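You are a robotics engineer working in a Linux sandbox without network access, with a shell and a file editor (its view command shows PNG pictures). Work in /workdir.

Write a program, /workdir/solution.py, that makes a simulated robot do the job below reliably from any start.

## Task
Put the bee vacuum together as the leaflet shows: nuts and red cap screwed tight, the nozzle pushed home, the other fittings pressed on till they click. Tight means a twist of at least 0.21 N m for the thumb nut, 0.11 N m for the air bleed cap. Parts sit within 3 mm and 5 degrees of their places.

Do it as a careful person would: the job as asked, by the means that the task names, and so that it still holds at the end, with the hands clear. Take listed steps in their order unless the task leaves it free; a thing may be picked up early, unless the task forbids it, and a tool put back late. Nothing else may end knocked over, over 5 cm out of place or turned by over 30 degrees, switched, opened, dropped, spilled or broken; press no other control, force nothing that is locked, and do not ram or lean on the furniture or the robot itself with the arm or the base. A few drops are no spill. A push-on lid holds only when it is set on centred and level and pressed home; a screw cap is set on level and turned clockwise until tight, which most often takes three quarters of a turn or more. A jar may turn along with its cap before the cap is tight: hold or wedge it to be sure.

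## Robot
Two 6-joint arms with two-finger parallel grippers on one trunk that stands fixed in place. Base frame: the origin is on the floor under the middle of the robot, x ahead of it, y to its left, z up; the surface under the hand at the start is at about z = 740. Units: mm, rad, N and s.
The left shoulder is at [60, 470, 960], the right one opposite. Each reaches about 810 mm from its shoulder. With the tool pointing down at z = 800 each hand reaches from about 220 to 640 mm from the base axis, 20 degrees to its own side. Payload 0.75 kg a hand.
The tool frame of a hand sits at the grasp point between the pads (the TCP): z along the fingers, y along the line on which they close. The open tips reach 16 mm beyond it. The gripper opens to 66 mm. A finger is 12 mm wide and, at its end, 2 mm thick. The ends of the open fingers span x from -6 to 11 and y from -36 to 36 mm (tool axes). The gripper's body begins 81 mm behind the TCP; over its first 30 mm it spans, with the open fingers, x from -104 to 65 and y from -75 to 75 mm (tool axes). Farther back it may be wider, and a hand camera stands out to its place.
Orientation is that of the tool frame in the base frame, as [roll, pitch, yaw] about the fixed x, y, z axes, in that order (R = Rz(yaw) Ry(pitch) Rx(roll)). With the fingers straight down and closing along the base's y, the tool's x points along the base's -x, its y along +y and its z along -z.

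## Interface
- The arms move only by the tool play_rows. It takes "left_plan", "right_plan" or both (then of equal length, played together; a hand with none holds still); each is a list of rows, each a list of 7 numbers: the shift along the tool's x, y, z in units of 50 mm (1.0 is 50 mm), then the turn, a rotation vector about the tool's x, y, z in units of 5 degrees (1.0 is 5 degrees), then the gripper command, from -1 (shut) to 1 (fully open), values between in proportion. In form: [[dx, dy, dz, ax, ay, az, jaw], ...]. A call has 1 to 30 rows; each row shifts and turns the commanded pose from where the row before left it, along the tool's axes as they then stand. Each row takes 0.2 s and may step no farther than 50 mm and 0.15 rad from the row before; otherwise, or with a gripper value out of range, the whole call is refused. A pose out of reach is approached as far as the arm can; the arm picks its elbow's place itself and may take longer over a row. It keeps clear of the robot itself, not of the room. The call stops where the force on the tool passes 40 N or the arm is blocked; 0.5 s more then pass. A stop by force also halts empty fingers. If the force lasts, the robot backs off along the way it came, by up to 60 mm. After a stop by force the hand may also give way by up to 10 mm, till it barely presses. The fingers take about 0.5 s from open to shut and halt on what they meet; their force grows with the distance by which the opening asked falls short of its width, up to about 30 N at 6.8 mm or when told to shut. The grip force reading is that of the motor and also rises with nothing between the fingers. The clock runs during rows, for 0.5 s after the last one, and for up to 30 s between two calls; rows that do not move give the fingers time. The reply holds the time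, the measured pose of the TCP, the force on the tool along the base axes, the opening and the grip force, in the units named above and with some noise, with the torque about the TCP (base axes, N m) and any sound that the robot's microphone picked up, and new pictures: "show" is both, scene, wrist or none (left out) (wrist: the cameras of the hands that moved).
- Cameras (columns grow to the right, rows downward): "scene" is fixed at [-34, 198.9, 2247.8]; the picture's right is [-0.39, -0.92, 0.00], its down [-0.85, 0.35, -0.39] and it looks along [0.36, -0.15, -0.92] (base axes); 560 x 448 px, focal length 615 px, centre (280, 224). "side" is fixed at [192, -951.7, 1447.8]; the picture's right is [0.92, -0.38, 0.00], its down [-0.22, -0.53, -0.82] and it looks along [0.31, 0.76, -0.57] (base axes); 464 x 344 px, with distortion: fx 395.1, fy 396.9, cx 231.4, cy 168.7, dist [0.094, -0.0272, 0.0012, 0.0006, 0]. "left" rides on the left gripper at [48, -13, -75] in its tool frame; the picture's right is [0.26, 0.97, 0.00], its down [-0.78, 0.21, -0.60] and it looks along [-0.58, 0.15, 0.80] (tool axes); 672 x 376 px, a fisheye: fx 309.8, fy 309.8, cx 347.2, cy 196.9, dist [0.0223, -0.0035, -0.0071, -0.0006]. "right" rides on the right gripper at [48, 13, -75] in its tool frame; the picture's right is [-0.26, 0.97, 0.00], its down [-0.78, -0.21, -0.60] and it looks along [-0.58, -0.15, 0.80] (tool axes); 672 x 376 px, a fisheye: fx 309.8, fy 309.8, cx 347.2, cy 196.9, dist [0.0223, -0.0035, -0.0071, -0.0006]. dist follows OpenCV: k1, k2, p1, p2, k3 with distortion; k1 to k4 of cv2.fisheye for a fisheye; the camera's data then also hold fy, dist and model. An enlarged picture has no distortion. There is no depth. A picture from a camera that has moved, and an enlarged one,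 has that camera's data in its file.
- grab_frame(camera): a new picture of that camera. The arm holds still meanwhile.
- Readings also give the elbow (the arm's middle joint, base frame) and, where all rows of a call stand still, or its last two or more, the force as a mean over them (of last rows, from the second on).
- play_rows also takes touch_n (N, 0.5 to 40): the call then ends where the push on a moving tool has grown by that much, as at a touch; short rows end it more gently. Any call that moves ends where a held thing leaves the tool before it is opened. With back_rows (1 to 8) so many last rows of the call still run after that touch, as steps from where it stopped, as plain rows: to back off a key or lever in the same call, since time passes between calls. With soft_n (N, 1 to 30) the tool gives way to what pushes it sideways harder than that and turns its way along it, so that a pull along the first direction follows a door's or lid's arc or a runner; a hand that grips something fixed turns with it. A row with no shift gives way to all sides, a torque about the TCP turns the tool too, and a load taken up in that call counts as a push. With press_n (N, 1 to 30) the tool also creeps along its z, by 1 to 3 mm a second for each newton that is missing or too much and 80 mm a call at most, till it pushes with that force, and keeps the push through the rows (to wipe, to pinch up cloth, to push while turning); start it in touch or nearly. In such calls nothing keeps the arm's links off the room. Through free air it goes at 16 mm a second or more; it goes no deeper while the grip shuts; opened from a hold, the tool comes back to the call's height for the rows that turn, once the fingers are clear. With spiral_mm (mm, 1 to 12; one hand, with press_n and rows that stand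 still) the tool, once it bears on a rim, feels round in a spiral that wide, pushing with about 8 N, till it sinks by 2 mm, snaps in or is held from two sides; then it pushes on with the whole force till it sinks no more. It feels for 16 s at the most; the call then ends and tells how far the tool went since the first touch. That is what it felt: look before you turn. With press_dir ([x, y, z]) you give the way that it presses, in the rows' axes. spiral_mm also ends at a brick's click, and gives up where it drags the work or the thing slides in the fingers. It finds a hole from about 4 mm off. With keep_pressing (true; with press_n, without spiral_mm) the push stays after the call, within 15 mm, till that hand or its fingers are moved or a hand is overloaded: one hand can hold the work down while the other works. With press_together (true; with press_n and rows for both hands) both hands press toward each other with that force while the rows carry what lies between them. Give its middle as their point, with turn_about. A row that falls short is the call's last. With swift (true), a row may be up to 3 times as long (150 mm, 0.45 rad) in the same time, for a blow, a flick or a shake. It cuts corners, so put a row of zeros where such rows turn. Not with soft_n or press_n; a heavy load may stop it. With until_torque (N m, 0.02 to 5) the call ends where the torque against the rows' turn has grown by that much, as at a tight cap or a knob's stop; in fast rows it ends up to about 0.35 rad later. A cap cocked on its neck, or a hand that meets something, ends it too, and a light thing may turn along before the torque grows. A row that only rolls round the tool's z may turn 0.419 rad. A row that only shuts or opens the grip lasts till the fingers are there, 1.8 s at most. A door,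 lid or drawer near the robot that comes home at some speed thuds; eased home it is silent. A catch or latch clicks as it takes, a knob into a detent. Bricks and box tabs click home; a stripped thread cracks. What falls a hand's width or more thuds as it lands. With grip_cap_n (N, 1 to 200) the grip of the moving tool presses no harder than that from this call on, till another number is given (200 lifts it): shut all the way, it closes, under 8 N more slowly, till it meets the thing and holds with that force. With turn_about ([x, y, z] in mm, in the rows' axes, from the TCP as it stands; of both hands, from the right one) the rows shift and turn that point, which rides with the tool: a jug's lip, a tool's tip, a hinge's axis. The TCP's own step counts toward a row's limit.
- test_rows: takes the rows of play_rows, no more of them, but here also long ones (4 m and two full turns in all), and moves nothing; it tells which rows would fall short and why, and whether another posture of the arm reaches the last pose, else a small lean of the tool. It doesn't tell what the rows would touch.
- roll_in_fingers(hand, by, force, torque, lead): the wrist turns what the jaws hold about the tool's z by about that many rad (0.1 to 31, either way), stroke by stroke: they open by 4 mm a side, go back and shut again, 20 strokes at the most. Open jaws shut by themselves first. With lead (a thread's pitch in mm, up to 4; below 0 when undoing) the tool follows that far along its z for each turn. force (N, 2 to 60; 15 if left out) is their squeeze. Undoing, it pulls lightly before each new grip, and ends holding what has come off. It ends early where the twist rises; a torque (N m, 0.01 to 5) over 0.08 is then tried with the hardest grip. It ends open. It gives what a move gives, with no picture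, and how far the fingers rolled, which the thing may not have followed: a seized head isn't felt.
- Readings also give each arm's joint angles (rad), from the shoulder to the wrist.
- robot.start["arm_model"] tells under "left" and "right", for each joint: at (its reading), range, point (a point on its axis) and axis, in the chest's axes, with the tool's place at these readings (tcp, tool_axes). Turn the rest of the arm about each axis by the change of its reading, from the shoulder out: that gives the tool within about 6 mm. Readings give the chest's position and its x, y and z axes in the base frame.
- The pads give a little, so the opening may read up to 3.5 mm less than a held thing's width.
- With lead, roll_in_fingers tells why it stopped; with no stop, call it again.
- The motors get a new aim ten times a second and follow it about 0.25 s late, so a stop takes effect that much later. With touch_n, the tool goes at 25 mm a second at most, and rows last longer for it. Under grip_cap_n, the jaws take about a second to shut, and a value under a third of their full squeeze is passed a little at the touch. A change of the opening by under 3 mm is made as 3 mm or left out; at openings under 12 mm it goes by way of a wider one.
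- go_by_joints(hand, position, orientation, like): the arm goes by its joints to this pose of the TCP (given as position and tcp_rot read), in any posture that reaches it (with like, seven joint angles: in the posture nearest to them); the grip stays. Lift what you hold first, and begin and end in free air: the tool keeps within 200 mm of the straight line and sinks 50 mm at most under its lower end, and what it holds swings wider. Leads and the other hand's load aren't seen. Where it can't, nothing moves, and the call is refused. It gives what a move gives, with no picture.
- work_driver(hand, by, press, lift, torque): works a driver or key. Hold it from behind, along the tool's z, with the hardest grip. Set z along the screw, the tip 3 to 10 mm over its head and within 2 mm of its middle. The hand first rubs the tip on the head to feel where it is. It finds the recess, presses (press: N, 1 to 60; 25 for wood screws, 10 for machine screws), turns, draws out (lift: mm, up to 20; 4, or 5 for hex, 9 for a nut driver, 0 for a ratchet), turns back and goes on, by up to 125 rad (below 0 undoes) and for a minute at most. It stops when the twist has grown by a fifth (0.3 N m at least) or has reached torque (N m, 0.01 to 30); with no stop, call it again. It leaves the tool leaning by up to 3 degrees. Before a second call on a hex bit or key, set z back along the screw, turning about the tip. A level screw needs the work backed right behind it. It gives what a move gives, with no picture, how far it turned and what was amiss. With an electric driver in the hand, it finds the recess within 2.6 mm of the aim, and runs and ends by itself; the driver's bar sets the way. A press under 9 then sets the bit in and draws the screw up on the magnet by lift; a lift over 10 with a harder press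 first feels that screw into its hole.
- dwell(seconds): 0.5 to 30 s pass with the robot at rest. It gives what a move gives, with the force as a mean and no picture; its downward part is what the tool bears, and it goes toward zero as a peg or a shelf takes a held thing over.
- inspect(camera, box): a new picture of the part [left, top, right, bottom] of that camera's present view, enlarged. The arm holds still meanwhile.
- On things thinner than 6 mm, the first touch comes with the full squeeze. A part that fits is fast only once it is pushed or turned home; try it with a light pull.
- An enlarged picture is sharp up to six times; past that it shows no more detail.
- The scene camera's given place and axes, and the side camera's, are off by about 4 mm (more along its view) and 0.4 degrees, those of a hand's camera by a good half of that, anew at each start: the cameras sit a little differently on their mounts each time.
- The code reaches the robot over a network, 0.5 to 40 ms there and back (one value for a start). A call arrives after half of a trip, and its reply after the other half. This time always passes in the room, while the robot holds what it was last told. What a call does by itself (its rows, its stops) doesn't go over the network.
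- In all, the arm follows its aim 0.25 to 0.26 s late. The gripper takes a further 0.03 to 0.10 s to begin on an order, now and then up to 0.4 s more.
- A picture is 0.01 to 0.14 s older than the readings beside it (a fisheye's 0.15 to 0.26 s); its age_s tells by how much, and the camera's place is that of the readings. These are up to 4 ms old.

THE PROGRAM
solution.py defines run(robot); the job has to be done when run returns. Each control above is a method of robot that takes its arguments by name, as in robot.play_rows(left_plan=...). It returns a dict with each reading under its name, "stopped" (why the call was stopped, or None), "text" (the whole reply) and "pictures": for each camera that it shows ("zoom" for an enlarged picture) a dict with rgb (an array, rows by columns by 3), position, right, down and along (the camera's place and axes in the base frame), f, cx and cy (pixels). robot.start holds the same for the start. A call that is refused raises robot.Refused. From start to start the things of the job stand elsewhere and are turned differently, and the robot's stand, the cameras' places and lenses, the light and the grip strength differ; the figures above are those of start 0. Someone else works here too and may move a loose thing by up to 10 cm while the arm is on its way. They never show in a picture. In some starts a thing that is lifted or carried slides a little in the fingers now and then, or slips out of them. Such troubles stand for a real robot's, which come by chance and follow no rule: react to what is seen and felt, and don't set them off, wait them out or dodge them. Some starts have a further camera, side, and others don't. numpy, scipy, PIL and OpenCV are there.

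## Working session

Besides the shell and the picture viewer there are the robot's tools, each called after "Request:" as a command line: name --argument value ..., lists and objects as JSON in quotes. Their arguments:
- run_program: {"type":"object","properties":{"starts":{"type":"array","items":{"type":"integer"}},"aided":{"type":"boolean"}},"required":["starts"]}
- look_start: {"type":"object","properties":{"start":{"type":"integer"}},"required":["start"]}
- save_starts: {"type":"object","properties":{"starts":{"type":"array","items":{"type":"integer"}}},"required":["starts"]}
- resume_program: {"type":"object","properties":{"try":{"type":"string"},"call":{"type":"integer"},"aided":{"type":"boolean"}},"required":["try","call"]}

Start 0 reads:
clock: 0.0
left_position: [335.2, 110.5, 1032.4]
left_tcp_rot: [3.128, -0.009, 3.138]
left_ft_force: [0.9, -0.6, 0.2]
left_wrist_torque: [0.0, 0.02, 0.0]
left_width: 66.0
left_grip_force: 0.0
left_joint angles: [0.918, 0.34, 0.0, 1.201, 0.0, 1.618, 0.913]
left_elbow: [154.9, 346.1, 1223.0]
right_position: [311.9, -165.5, 1073.0]
right_tcp_rot: [-3.129, -0.009, -3.136]
right_ft_force: [0.2, -0.2, 0.5]
right_wrist_torque: [0.04, 0.0, 0.02]
right_width: 66.0
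right_grip_force: 0.1
right_joint angles: [0.88, 0.134, 0.0, 1.358, -0.002, 1.665, 0.874]
right_elbow: [123.0, -394.1, 1248.8]
chest position: [0.1, 0.0, 959.9]
chest axes: [[1.0, 0.0004, 0.0], [-0.0004, 1.0, 0.0], [0.0, 0.0, 1.0]]
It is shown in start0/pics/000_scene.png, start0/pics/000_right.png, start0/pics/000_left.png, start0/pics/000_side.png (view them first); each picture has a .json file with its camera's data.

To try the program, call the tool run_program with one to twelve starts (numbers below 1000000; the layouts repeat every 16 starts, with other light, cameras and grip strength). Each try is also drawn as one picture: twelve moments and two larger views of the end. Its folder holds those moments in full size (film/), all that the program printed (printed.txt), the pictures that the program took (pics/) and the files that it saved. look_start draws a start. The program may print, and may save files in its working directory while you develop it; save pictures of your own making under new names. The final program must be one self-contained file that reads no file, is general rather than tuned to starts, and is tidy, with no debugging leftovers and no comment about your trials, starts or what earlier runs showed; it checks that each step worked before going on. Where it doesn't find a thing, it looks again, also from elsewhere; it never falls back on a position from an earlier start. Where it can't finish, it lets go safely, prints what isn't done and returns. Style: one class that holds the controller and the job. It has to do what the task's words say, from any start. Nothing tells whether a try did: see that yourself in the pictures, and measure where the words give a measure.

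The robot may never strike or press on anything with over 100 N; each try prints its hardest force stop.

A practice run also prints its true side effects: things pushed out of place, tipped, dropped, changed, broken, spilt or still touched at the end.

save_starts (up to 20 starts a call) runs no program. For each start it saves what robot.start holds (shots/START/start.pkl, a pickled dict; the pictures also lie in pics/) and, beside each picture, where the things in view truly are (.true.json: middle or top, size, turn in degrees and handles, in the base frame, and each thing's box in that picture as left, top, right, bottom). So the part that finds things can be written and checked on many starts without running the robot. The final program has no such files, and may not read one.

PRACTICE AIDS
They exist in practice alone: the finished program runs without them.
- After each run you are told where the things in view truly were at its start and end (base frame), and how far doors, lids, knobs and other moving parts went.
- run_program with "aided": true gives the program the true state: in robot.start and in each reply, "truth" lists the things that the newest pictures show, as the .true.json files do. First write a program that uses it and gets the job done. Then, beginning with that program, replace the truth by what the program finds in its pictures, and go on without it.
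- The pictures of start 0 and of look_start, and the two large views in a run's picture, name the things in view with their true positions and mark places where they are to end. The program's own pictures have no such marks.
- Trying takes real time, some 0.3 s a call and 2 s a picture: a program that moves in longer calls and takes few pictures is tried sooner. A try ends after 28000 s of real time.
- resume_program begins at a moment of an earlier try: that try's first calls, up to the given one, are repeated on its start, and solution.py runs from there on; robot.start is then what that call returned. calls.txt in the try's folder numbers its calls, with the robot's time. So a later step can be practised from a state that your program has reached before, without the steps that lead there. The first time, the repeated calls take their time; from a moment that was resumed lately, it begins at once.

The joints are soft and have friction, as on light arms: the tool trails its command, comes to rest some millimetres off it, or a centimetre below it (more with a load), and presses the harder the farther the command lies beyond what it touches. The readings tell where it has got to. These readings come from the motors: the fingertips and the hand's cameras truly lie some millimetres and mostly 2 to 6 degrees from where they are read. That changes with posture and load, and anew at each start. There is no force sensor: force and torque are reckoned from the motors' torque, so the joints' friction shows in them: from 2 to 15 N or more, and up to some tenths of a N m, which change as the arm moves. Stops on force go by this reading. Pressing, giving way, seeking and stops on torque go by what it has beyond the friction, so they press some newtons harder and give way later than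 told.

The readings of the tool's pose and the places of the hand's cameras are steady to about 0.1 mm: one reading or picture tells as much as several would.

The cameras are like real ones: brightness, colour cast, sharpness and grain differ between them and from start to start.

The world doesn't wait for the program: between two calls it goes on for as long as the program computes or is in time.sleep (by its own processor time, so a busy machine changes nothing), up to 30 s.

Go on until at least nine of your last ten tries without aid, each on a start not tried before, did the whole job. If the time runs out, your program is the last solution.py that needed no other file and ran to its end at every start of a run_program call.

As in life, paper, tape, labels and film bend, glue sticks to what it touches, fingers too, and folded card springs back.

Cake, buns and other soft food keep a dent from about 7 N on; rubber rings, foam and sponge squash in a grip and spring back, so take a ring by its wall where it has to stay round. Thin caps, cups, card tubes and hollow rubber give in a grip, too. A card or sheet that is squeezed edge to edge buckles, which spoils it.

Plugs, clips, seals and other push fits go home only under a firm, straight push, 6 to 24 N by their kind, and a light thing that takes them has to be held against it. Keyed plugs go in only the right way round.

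```bash
cd /workdir; ls -laR . | head -60; cat start0/pics/*.json; nproc; free -g; python3 -c "import cv2, numpy, scipy; print(cv2.__version__, numpy.__version__, scipy.__version__)"
```

```text
.:
total 16
drwxr-xr-x  4 agent agent 4096 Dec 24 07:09 .
drwxr-xr-x 22 root  root  4096 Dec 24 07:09 ..
drwxr-xr-x  2 agent agent 4096 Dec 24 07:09 pics
drwxr-xr-x  3 agent agent 4096 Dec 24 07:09 start0

./pics:
total 8
drwxr-xr-x 2 agent agent 4096 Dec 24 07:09 .
drwxr-xr-x 4 agent agent 4096 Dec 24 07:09 ..

./start0:
total 12
drwxr-xr-x 3 agent agent 4096 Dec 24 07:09 .
drwxr-xr-x 4 agent agent 4096 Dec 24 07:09 ..
drwxr-xr-x 2 agent agent 4096 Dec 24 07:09 pics

./start0/pics:
total 1444
drwxr-xr-x 2 agent agent   4096 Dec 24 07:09 .
drwxr-xr-x 3 agent agent   4096 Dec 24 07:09 ..
-rw-r--r-- 1 agent agent    271 Jan  1  1970 000_left.json
-rw-r--r-- 1 agent agent 380585 Jan  1  1970 000_left.png
-rw-r--r-- 1 agent agent    275 Jan  1  1970 000_right.json
-rw-r--r-- 1 agent agent 372089 Jan  1  1970 000_right.png
-rw-r--r-- 1 agent agent    196 Jan  1  1970 000_scene.json
-rw-r--r-- 1 agent agent 414054 Jan  1  1970 000_scene.png
-rw-r--r-- 1 agent agent    273 Jan  1  1970 000_side.json
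-rw-r--r-- 1 agent agent 281176 Jan  1  1970 000_side.png
{"position": [288.1, 97.9, 1107.0], "right": [-0.2519, 0.9677, 0.0137], "down": [0.7812, 0.195, 0.593], "along": [0.5712, 0.1601, -0.8051], "f": 309.8, "cx": 347.2, "cy": 196.9, "fy": 309.8, "dist": [0.0223, -0.0035, -0.0071, -0.0006], "model": "fisheye", "age_s": 0.194}{"position": [264.3, -152.9, 1148.2], "right": [0.252, 0.9676, -0.0155], "down": [0.781, -0.1939, 0.5936], "along": [0.5715, -0.1616, -0.8046], "f": 309.8, "cx": 347.2, "cy": 196.9, "fy": 309.8, "dist": [0.0223, -0.0035, -0.0071, -0.0006], "model": "fisheye", "age_s": 0.178}{"position": [-34.0, 198.9, 2247.8], "right": [-0.3856, -0.9227, 0.0], "down": [-0.8495, 0.355, -0.3903], "along": [0.3601, -0.1505, -0.9207], "f": 615.4, "cx": 280.0, "cy": 224.0, "age_s": 0.051}{"position": [192.0, -951.7, 1447.8], "right": [0.9248, -0.3805, 0.0], "down": [-0.2174, -0.5284, -0.8207], "along": [0.3123, 0.759, -0.5714], "f": 395.1, "cx": 231.4, "cy": 168.7, "fy": 396.9, "dist": [0.094, -0.0272, 0.0012, 0.0006, 0], "model": "radial", "age_s": 0.049}2
               total        used        free      shared  buff/cache   available
Mem:               3           0           3           0           0           3
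Swap:              0           0           0
4.12.0 2.3.5 1.16.1
```

View /workdir/start0/pics/000_scene.png

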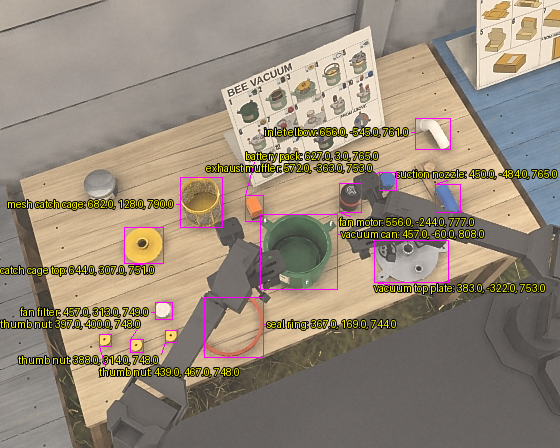

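View /workdir/start0/pics/000_right.png

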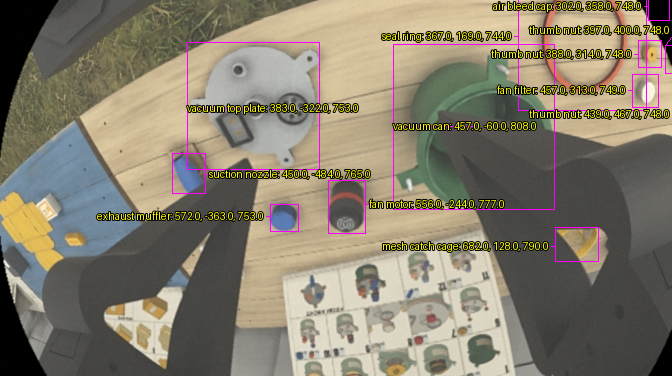

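View /workdir/start0/pics/000_left.png

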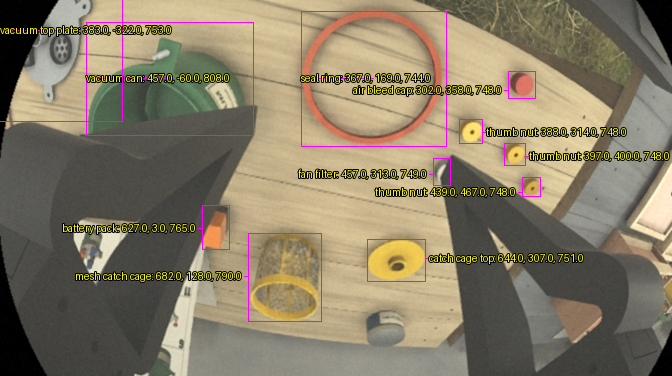

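View /workdir/start0/pics/000_side.png

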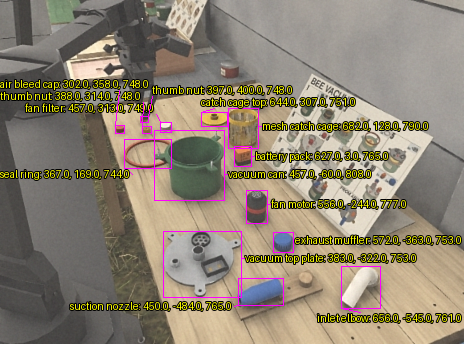

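Request:
save_starts --starts '[0,1,2,3,4,5,6,7,8,9,10,11,12,13,14,15]'

```text
shots/0: start.pkl, pics/000_scene.true.json, pics/000_right.true.json, pics/000_left.true.json, pics/000_side.true.json
shots/1: start.pkl, pics/000_scene.true.json, pics/000_right.true.json, pics/000_left.true.json, pics/000_side.true.json
shots/2: start.pkl, pics/000_scene.true.json, pics/000_right.true.json, pics/000_left.true.json, pics/000_side.true.json
shots/3: start.pkl, pics/000_scene.true.json, pics/000_right.true.json, pics/000_left.true.json, pics/000_side.true.json
shots/4: start.pkl, pics/000_scene.true.json, pics/000_right.true.json, pics/000_left.true.json, pics/000_side.true.json
shots/5: start.pkl, pics/000_scene.true.json, pics/000_right.true.json, pics/000_left.true.json, pics/000_side.true.json
shots/6: start.pkl, pics/000_scene.true.json, pics/000_right.true.json, pics/000_left.true.json, pics/000_side.true.json
shots/7: start.pkl, pics/000_scene.true.json, pics/000_right.true.json, pics/000_left.true.json, pics/000_side.true.json
shots/8: start.pkl, pics/000_scene.true.json, pics/000_right.true.json, pics/000_left.true.json, pics/000_side.true.json
shots/9: start.pkl, pics/000_scene.true.json, pics/000_right.true.json, pics/000_left.true.json, pics/000_side.true.json
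shots/10: start.pkl, pics/000_scene.true.json, pics/000_right.true.json, pics/000_left.true.json, pics/000_side.true.json
shots/11: start.pkl, pics/000_scene.true.json, pics/000_right.true.json, pics/000_left.true.json, pics/000_side.true.json
shots/12: start.pkl, pics/000_scene.true.json, pics/000_right.true.json, pics/000_left.true.json, pics/000_side.true.json
shots/13: start.pkl, pics/000_scene.true.json, pics/000_right.true.json, pics/000_left.true.json, pics/000_side.true.json
shots/14: start.pkl, pics/000_scene.true.json, pics/000_right.true.json, pics/000_left.true.json, pics/000_side.true.json
shots/15: start.pkl, pics/000_scene.true.json, pics/000_right.true.json, pics/000_left.true.json, pics/000_side.true.json
```

```bash
cd /workdir; cat > solution.py <<'E'
import numpy as np, pickle
def run(robot):
    s = robot.start
    print({k:(v if k not in('pictures',) else list(v)) for k,v in s.items()})
    print([m for m in dir(robot) if not m.startswith('_')])
    r=robot.inspect(camera='scene', box=[215,20,395,190])
    print(r['text'])
    print({k:v for k,v in r['pictures']['zoom'].items() if k!='rgb'}, r['pictures']['zoom']['rgb'].shape)
    for b in ([225,50,315,130],[295,25,385,105],[240,100,330,180],[305,80,395,160]):
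        robot.inspect(camera='scene', box=b)
    robot.inspect(camera='right', box=[275,235,515,376])
    robot.inspect(camera='side', box=[280,60,440,250])
    robot.inspect(camera='right', box=[180,35,330,175])
    robot.inspect(camera='side', box=[150,220,260,305])
    robot.inspect(camera='side', box=[230,255,390,330])
    robot.inspect(camera='side', box=[110,100,270,210])
E
```

```text
(no output)
```

Request:
run_program --starts '[0]' --aided true

```text
start 0: the program ran to its end; ended at 0 s after 11 calls; force stops 0; side effects: none; picture: runs/002_start0/film.png
truly, at the start (base frame, mm): vacuum can middle [457.0, -60.0, 808.0], turned -169.0 degrees; mesh catch cage middle [682.0, 128.0, 790.0], turned 149.0 degrees; seal ring middle [367.0, 169.0, 744.0], turned -90.0 degrees; vacuum top plate middle [383.0, -322.0, 753.0], turned -87.0 degrees; fan filter middle [457.0, 313.0, 749.0], turned 53.0 degrees; suction nozzle middle [450.0, -484.0, 765.0], turned -90.0 degrees; catch cage top middle [644.0, 307.0, 751.0], turned 71.0 degrees; thumb nut middle [388.0, 314.0, 748.0], turned 174.0 degrees; thumb nut middle [397.0, 400.0, 748.0], turned 158.0 degrees; thumb nut middle [439.0, 467.0, 748.0], turned 8.0 degrees; air bleed cap middle [302.0, 358.0, 748.0], turned 124.0 degrees; fan motor middle [556.0, -244.0, 777.0], turned -42.0 degrees; exhaust muffler middle [572.0, -363.0, 753.0], turned -143.0 degrees; battery pack middle [627.0, 3.0, 765.0], turned 91.0 degrees; inlet elbow middle [656.0, -545.0, 761.0], turned -68.0 degrees
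truly, at the end (base frame, mm): vacuum can middle [457.0, -60.0, 808.0], turned -169.0 degrees; mesh catch cage middle [682.0, 128.0, 790.0], turned 149.0 degrees; seal ring middle [367.0, 169.0, 744.0], turned -90.0 degrees; vacuum top plate middle [383.0, -322.0, 753.0], turned -87.0 degrees; fan filter middle [457.0, 313.0, 749.0], turned 53.0 degrees; suction nozzle middle [450.0, -484.0, 765.0], turned -90.0 degrees; catch cage top middle [644.0, 307.0, 751.0], turned 71.0 degrees; thumb nut middle [388.0, 314.0, 748.0], turned 174.0 degrees; thumb nut middle [397.0, 400.0, 748.0], turned 158.0 degrees; thumb nut middle [439.0, 467.0, 748.0], turned 8.0 degrees; air bleed cap middle [302.0, 358.0, 748.0], turned 124.0 degrees; fan motor middle [556.0, -244.0, 777.0], turned -42.0 degrees; exhaust muffler middle [572.0, -363.0, 753.0], turned -143.0 degrees; battery pack middle [627.0, 3.0, 765.0], turned 91.0 degrees; inlet elbow middle [656.0, -545.0, 761.0], turned -68.0 degrees
 124.0, 'tilt': 0, 'foot_top_z': [740.0, 756.0]}, {'name': 'fan motor', 'centre': [556.0, -244.0, 777.0], 'size': [54.0, 54.0, 75.0], 'yaw': -42.0, 'tilt': 0, 'foot_top_z': [740.0, 815.0]}, {'name': 'exhaust muffler', 'centre': [572.0, -363.0, 753.0], 'size': [45.0, 45.0, 26.0], 'yaw': -143.0, 'tilt': 0, 'foot_top_z': [740.0, 766.0]}, {'name': 'battery pack', 'centre': [627.0, 3.0, 765.0], 'size': [30.0, 46.0, 50.0], 'yaw': 91.0, 'tilt': 0, 'foot_top_z': [740.0, 790.0]}, {'name': 'inlet elbow', 'centre': [656.0, -545.0, 761.0], 'size': [37.0, 94.0, 69.0], 'yaw': -68.0, 'tilt': 37, 'foot_top_z': [706.0, 817.0]}], 'pictures': ['scene', 'right', 'left', 'side'], 'arm_model': {'left': {'at': [0.91787, 0.34016, 0.0, 1.19991, -0.0007, 1.6174, 0.91316], 'range': [[-3.05433, 3.05433], [-1.81514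, 1.22173], [0.0, 0.0], [0.03491, 3.10669], [-3.05433, 3.05433], [-1.8326, 2.19911], [-3.05433, 3.05433]], 'point': [[60.0, 470.0, -48.0], [60.0, 470.0, 0.0], [60.0, 470.0, 0.0], [154.9, 345.9, 262.9], [276.4, 187.1, 269.1], [337.1, 107.7, 272.1], [336.1, 109.1, 167.4]], 'axis': [[0.0, 0.0, -1.0], [0.7943, 0.6075, 0.0], [0.0, 0.0, 0.0], [0.7943, 0.6075, 0.0], [-0.6072, 0.794, -0.0306], [0.7943, 0.6075, 0.0007], [0.0092, -0.0132, 0.9999]], 'slides': [False, False, False, False, False, False, False], 'tcp': [335.3, 110.3, 72.4], 'tool_axes': [[-1.0, 0.0039, 0.0084], [0.004, 0.9999, 0.0132], [-0.0084, 0.0132, -0.9999]]}, 'right': {'at': [0.88034, 0.13404, 0.0, 1.35856, -0.00157, 1.66435, 0.87493], 'range': [[-3.05433, 3.05433], [-1.81514, 1.22173], [0.0, 0.0], [0.03491, 3.10669], [-3.05433, 3.05433], [-1.8326, 2.19911], [-3.05433, 3.05433]], 'point': [[60.0, -470.0, -48.0], [60.0, -470.0, 0.0], [60.0, -470.0, 0.0], [123.1, -393.6, 289.4], [250.1, -239.9, 305.0], [313.6, -163.0, 312.8], [312.7, -164.3, 208.1]], 'axis': [[0.0, 0.0, 1.0], [-0.771, 0.6368, 0.0], [0.0, 0.0, 0.0], [-0.771, 0.6368, 0.0], [0.6349, 0.7687, 0.0781], [-0.7709, 0.6369, -0.0015], [-0.0086, -0.0128, -0.9999]], 'slides': [False, False, False, False, False, False, False], 'tcp': [311.9, -165.6, 113.1], 'tool_axes': [[-1.0, -0.0045, 0.0079], [-0.0046, 0.9999, -0.0128], [-0.0078, -0.0128, -0.9999]]}}}
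['Refused', 'start']
2.64 times; it has an f, cx and cy of its own
{'position': array([ -34. ,  198.9, 2247.8]), 'right': array([-0.3856, -0.9227,  0.    ]), 'down': array([-0.8495,  0.355 , -0.3903]), 'along': array([ 0.3601, -0.1505, -0.9207]), 'f': 1621.9, 'cx': 214.1, 'cy': 537.6, 'age_s': 0.025} (448, 560, 3)
```

```bash
cd /workdir; ls -R runs | head -60; cat runs/002_start0/printed.txt | head -c 7000; cat runs/002_start0/calls.txt; cat shots/0/pics/000_scene.true.json
```

```text
runs:
002_start0

runs/002_start0:
calls.txt
film
film.png
pics
printed.txt
solution.py

runs/002_start0/film:
00_0s.png
01_0s.png
02_0s.png
03_0s.png
04_0s.png
05_0s.png
06_0s.png
07_0s.png
08_0s.png
09_0s.png
10_0s.png
11_0s.png

runs/002_start0/pics:
000_left.json
000_left.png
000_right.json
000_right.png
000_scene.json
000_scene.png
000_side.json
000_side.png
001_zoom.json
001_zoom.png
002_zoom.json
002_zoom.png
003_zoom.json
003_zoom.png
004_zoom.json
004_zoom.png
005_zoom.json
005_zoom.png
006_zoom.json
006_zoom.png
007_zoom.json
007_zoom.png
008_zoom.json
008_zoom.png
009_zoom.json
009_zoom.png
010_zoom.json
010_zoom.png
011_zoom.json
011_zoom.png
{'stopped': None, 'text': 'clock: 0.0\nleft_position: [335.2, 110.5, 1032.4]\nleft_tcp_rot: [3.128, -0.009, 3.138]\nleft_ft_force: [0.9, -0.6, 0.2]\nleft_wrist_torque: [0.0, 0.02, 0.0]\nleft_width: 66.0\nleft_grip_force: 0.0\nleft_joint angles: [0.918, 0.34, 0.0, 1.201, 0.0, 1.618, 0.913]\nleft_elbow: [154.9, 346.1, 1223.0]\nright_position: [311.9, -165.5, 1073.0]\nright_tcp_rot: [-3.129, -0.009, -3.136]\nright_ft_force: [0.2, -0.2, 0.5]\nright_wrist_torque: [0.04, 0.0, 0.02]\nright_width: 66.0\nright_grip_force: 0.1\nright_joint angles: [0.88, 0.134, 0.0, 1.358, -0.002, 1.665, 0.874]\nright_elbow: [123.0, -394.1, 1248.8]\nchest position: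 [0.1, 0.0, 959.9]\nchest axes: [[1.0, 0.0004, 0.0], [-0.0004, 1.0, 0.0], [0.0, 0.0, 1.0]]', 'clock': 0.0, 'left_position': [335.2, 110.5, 1032.4], 'left_tcp_rot': [3.128, -0.009, 3.138], 'left_ft_force': [0.9, -0.6, 0.2], 'left_wrist_torque': [0.0, 0.02, 0.0], 'left_width': 66.0, 'left_grip_force': 0.0, 'left_joint angles': [0.918, 0.34, 0.0, 1.201, 0.0, 1.618, 0.913], 'left_elbow': [154.9, 346.1, 1223.0], 'right_position': [311.9, -165.5, 1073.0], 'right_tcp_rot': [-3.129, -0.009, -3.136], 'right_ft_force': [0.2, -0.2, 0.5], 'right_wrist_torque': [0.04, 0.0, 0.02], 'right_width': 66.0, 'right_grip_force': 0.1, 'right_joint angles': [0.88, 0.134, 0.0, 1.358, -0.002, 1.665, 0.874], 'right_elbow': [123.0, -394.1, 1248.8], 'chest position': [0.1, 0.0, 959.9], 'chest axes': [[1.0, 0.0004, 0.0], [-0.0004, 1.0, 0.0], [0.0, 0.0, 1.0]], 'truth': [{'name': 'vacuum can', 'centre': [457.0, -60.0, 808.0], 'size': [212.0, 192.0, 136.0], 'yaw': -169.0, 'tilt': 0, 'foot_top_z': [740.0, 876.0]}, {'name': 'mesh catch cage', 'centre': [682.0, 128.0, 790.0], 'size': [100.0, 100.0, 100.0], 'yaw': 149.0, 'tilt': 0, 'foot_top_z': [740.0, 840.0]}, {'name': 'seal ring', 'centre': [367.0, 169.0, 744.0], 'size': [167.0, 167.0, 8.0], 'yaw': -90.0, 'tilt': 0, 'foot_top_z': [740.0, 748.0]}, {'name': 'vacuum top plate', 'centre': [383.0, -322.0, 753.0], 'size': [207.0, 193.0, 26.0], 'yaw': -87.0, 'tilt': 0, 'foot_top_z': [740.0, 766.0]}, {'name': 'fan filter', 'centre': [457.0, 313.0, 749.0], 'size': [39.0, 39.0, 18.0], 'yaw': 53.0, 'tilt': 0, 'foot_top_z': [740.0, 758.0]}, {'name': 'suction nozzle', 'centre': [450.0, -484.0, 765.0], 'size': [34.0, 34.0, 90.0], 'yaw': -90.0, 'tilt': 90, 'foot_top_z': [747.0, 783.0]}, {'name': 'catch cage top', 'centre': [644.0, 307.0, 751.0], 'size': [100.0, 100.0,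 22.0], 'yaw': 71.0, 'tilt': 0, 'foot_top_z': [740.0, 762.0]}, {'name': 'thumb nut', 'centre': [388.0, 314.0, 748.0], 'size': [28.0, 27.0, 16.0], 'yaw': 174.0, 'tilt': 0, 'foot_top_z': [740.0, 756.0]}, {'name': 'thumb nut', 'centre': [397.0, 400.0, 748.0], 'size': [28.0, 27.0, 16.0], 'yaw': 158.0, 'tilt': 0, 'foot_top_z': [740.0, 756.0]}, {'name': 'thumb nut', 'centre': [439.0, 467.0, 748.0], 'size': [28.0, 27.0, 16.0], 'yaw': 8.0, 'tilt': 0, 'foot_top_z': [740.0, 756.0]}, {'name': 'air bleed cap', 'centre': [302.0, 358.0, 748.0], 'size': [29.0, 29.0, 16.0], 'yaw': 124.0, 'tilt': 0, 'foot_top_z': [740.0, 756.0]}, {'name': 'fan motor', 'centre': [556.0, -244.0, 777.0], 'size': [54.0, 54.0, 75.0], 'yaw': -42.0, 'tilt': 0, 'foot_top_z': [740.0, 815.0]}, {'name': 'exhaust muffler', 'centre': [572.0, -363.0, 753.0], 'size': [45.0, 45.0, 26.0], 'yaw': -143.0, 'tilt': 0, 'foot_top_z': [740.0, 766.0]}, {'name': 'battery pack', 'centre': [627.0, 3.0, 765.0], 'size': [30.0, 46.0, 50.0], 'yaw': 91.0, 'tilt': 0, 'foot_top_z': [740.0, 790.0]}, {'name': 'inlet elbow', 'centre': [656.0, -545.0, 761.0], 'size': [37.0, 94.0, 69.0], 'yaw': -68.0, 'tilt': 37, 'foot_top_z': [706.0, 817.0]}], 'pictures': ['scene', 'right', 'left', 'side'], 'arm_model': {'left': {'at': [0.91787, 0.34016, 0.0, 1.19991, -0.0007, 1.6174, 0.91316], 'range': [[-3.05433, 3.05433], [-1.81514, 1.22173], [0.0, 0.0], [0.03491, 3.10669], [-3.05433, 3.05433], [-1.8326, 2.19911], [-3.05433, 3.05433]], 'point': [[60.0, 470.0, -48.0], [60.0, 470.0, 0.0], [60.0, 470.0, 0.0], [154.9, 345.9, 262.9], [276.4, 187.1, 269.1], [337.1, 107.7, 272.1], [336.1, 109.1, 167.4]], 'axis': [[0.0, 0.0, -1.0], [0.7943, 0.6075, 0.0], [0.0, 0.0, 0.0], [0.7943, 0.6075, 0.0], [-0.6072, 0.794, -0.0306], [0.7943, 0.6075, 0.0007], [0.0092, -0.0132,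 0.9999]], 'slides': [False, False, False, False, False, False, False], 'tcp': [335.3, 110.3, 72.4], 'tool_axes': [[-1.0, 0.0039, 0.0084], [0.004, 0.9999, 0.0132], [-0.0084, 0.0132, -0.9999]]}, 'right': {'at': [0.88034, 0.13404, 0.0, 1.35856, -0.00157, 1.66435, 0.87493], 'range': [[-3.05433, 3.05433], [-1.81514, 1.22173], [0.0, 0.0], [0.03491, 3.10669], [-3.05433, 3.05433], [-1.8326, 2.19911], [-3.05433, 3.05433]], 'point': [[60.0, -470.0, -48.0], [60.0, -470.0, 0.0], [60.0, -470.0, 0.0], [123.1, -393.6, 289.4], [250.1, -239.9, 305.0], [313.6, -163.0, 312.8], [312.7, -164.3, 208.1]], 'axis': [[0.0, 0.0, 1.0], [-0.771, 0.6368, 0.0], [0.0, 0.0, 0.0], [-0.771, 0.6368, 0.0], [0.6349, 0.7687, 0.0781], [-0.7709, 0.6369, -0.0015], [-0.0086, -0.0128, -0.9999]], 'slides': [False, False, False, False, False, False, False], 'tcp': [311.9, -165.6, 113.1], 'tool_axes': [[-1.0, -0.0045, 0.0079], [-0.0046, 0.9999, -0.0128], [-0.0078, -0.0128, -0.9999]]}}}
['Refused', 'start']
2.64 times; it has an f, cx and cy of its own
{'position': array([ -34. ,  198.9, 2247.8]), 'right': array([-0.3856, -0.9227,  0.    ]), 'down': array([-0.8495,  0.355 , -0.3903]), 'along': array([ 0.3601, -0.1505, -0.9207]), 'f': 1621.9, 'cx': 214.1, 'cy': 537.6, 'age_s': 0.025} (448, 560, 3)
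1 0.0 s inspect
2 0.1 s inspect
3 0.1 s inspect
4 0.2 s inspect
5 0.2 s inspect
6 0.2 s inspect
7 0.3 s inspect
8 0.3 s inspect
9 0.4 s inspect
10 0.4 s inspect
11 0.4 s inspect
{"time_s": 0.0, "things": [{"name": "vacuum can", "centre": [457.0, -60.0, 808.0], "size": [212.0, 192.0, 136.0], "yaw": -169.0, "tilt": 0, "foot_top_z": [740.0, 876.0], "box": [260, 214, 337, 289]}, {"name": "mesh catch cage", "centre": [682.0, 128.0, 790.0], "size": [100.0, 100.0, 100.0], "yaw": 149.0, "tilt": 0, "foot_top_z": [740.0, 840.0], "box": [180, 177, 222, 227]}, {"name": "seal ring", "centre": [367.0, 169.0, 744.0], "size": [167.0, 167.0, 8.0], "yaw": -90.0, "tilt": 0, "foot_top_z": [740.0, 748.0], "box": [204, 297, 263, 357]}, {"name": "vacuum top plate", "centre": [383.0, -322.0, 753.0], "size": [207.0, 193.0, 26.0], "yaw": -87.0, "tilt": 0, "foot_top_z": [740.0, 766.0], "box": [374, 240, 448, 282]}, {"name": "fan filter", "centre": [457.0, 313.0, 749.0], "size": [39.0, 39.0, 18.0], "yaw": 53.0, "tilt": 0, "foot_top_z": [740.0, 758.0], "box": [155, 302, 172, 319]}, {"name": "suction nozzle", "centre": [450.0, -484.0, 765.0], "size": [34.0, 34.0, 90.0], "yaw": -90.0, "tilt": 90, "foot_top_z": [747.0, 783.0], "box": [435, 184, 460, 212]}, {"name": "catch cage top", "centre": [644.0, 307.0, 751.0], "size": [100.0, 100.0, 22.0], "yaw": 71.0, "tilt": 0, "foot_top_z": [740.0, 762.0], "box": [124, 227, 163, 263]}, {"name": "thumb nut", "centre": [388.0, 314.0, 748.0], "size": [28.0, 27.0, 16.0], "yaw": 174.0, "tilt": 0, "foot_top_z": [740.0, 756.0], "box": [165, 330, 177, 342]}, {"name": "thumb nut", "centre": [397.0, 400.0, 748.0], "size": [28.0, 27.0, 16.0], "yaw": 158.0, "tilt": 0, "foot_top_z": [740.0, 756.0], "box": [130, 339, 143, 352]}, {"name": "thumb nut", "centre": [439.0, 467.0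, 748.0], "size": [28.0, 27.0, 16.0], "yaw": 8.0, "tilt": 0, "foot_top_z": [740.0, 756.0], "box": [99, 334, 111, 346]}, {"name": "air bleed cap", "centre": [302.0, 358.0, 748.0], "size": [29.0, 29.0, 16.0], "yaw": 124.0, "tilt": 0, "foot_top_z": [740.0, 756.0]}, {"name": "fan motor", "centre": [556.0, -244.0, 777.0], "size": [54.0, 54.0, 75.0], "yaw": -42.0, "tilt": 0, "foot_top_z": [740.0, 815.0], "box": [339, 183, 361, 212]}, {"name": "exhaust muffler", "centre": [572.0, -363.0, 753.0], "size": [45.0, 45.0, 26.0], "yaw": -143.0, "tilt": 0, "foot_top_z": [740.0, 766.0], "box": [379, 172, 396, 190]}, {"name": "battery pack", "centre": [627.0, 3.0, 765.0], "size": [30.0, 46.0, 50.0], "yaw": 91.0, "tilt": 0, "foot_top_z": [740.0, 790.0], "box": [245, 195, 263, 221]}, {"name": "inlet elbow", "centre": [656.0, -545.0, 761.0], "size": [37.0, 94.0, 69.0], "yaw": -68.0, "tilt": 37, "foot_top_z": [706.0, 817.0], "box": [415, 118, 450, 149]}]}
```

View /workdir/runs/002_start0/pics/001_zoom.png

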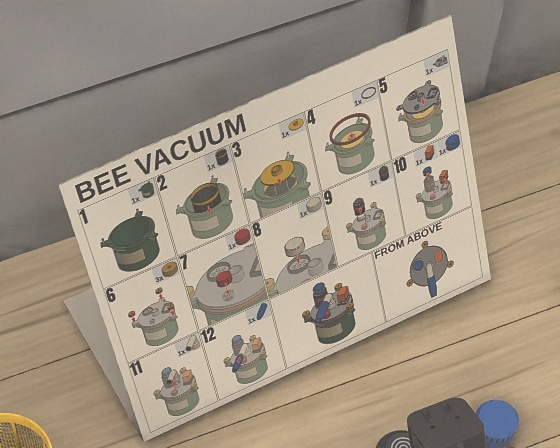

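```bash
cd /workdir; mkdir -p v; cat > mont.py <<'E'
import sys, cv2, numpy as np
out=sys.argv[1]; cols=int(sys.argv[2]); sc=float(sys.argv[3]); fs=sys.argv[4:]
ims=[cv2.imread(f) for f in fs]
ims=[cv2.resize(i,None,fx=sc,fy=sc,interpolation=cv2.INTER_CUBIC if sc>1 else cv2.INTER_AREA) for i in ims]
H=max(i.shape[0] for i in ims); W=max(i.shape[1] for i in ims)
rows=(len(ims)+cols-1)//cols
M=np.zeros((rows*H,cols*W,3),np.uint8)
for k,i in enumerate(ims):
    cv2.putText(i,'/'.join(fs[k].split('/')[-3:]).replace('/pics','').replace('.png',''),(3,12),0,0.42,(0,255,255),1)
    M[k//cols*H:k//cols*H+i.shape[0],k%cols*W:k%cols*W+i.shape[1]]=i
cv2.imwrite(out,M)
E
P=runs/002_start0/pics; python3 mont.py v/a.png 2 1.5 $P/002_zoom.png $P/003_zoom.png $P/004_zoom.png $P/005_zoom.png; python3 mont.py v/b.png 2 1.2 $P/006_zoom.png $P/007_zoom.png $P/008_zoom.png $P/009_zoom.png $P/010_zoom.png $P/011_zoom.png
```

```text
(no output)
```

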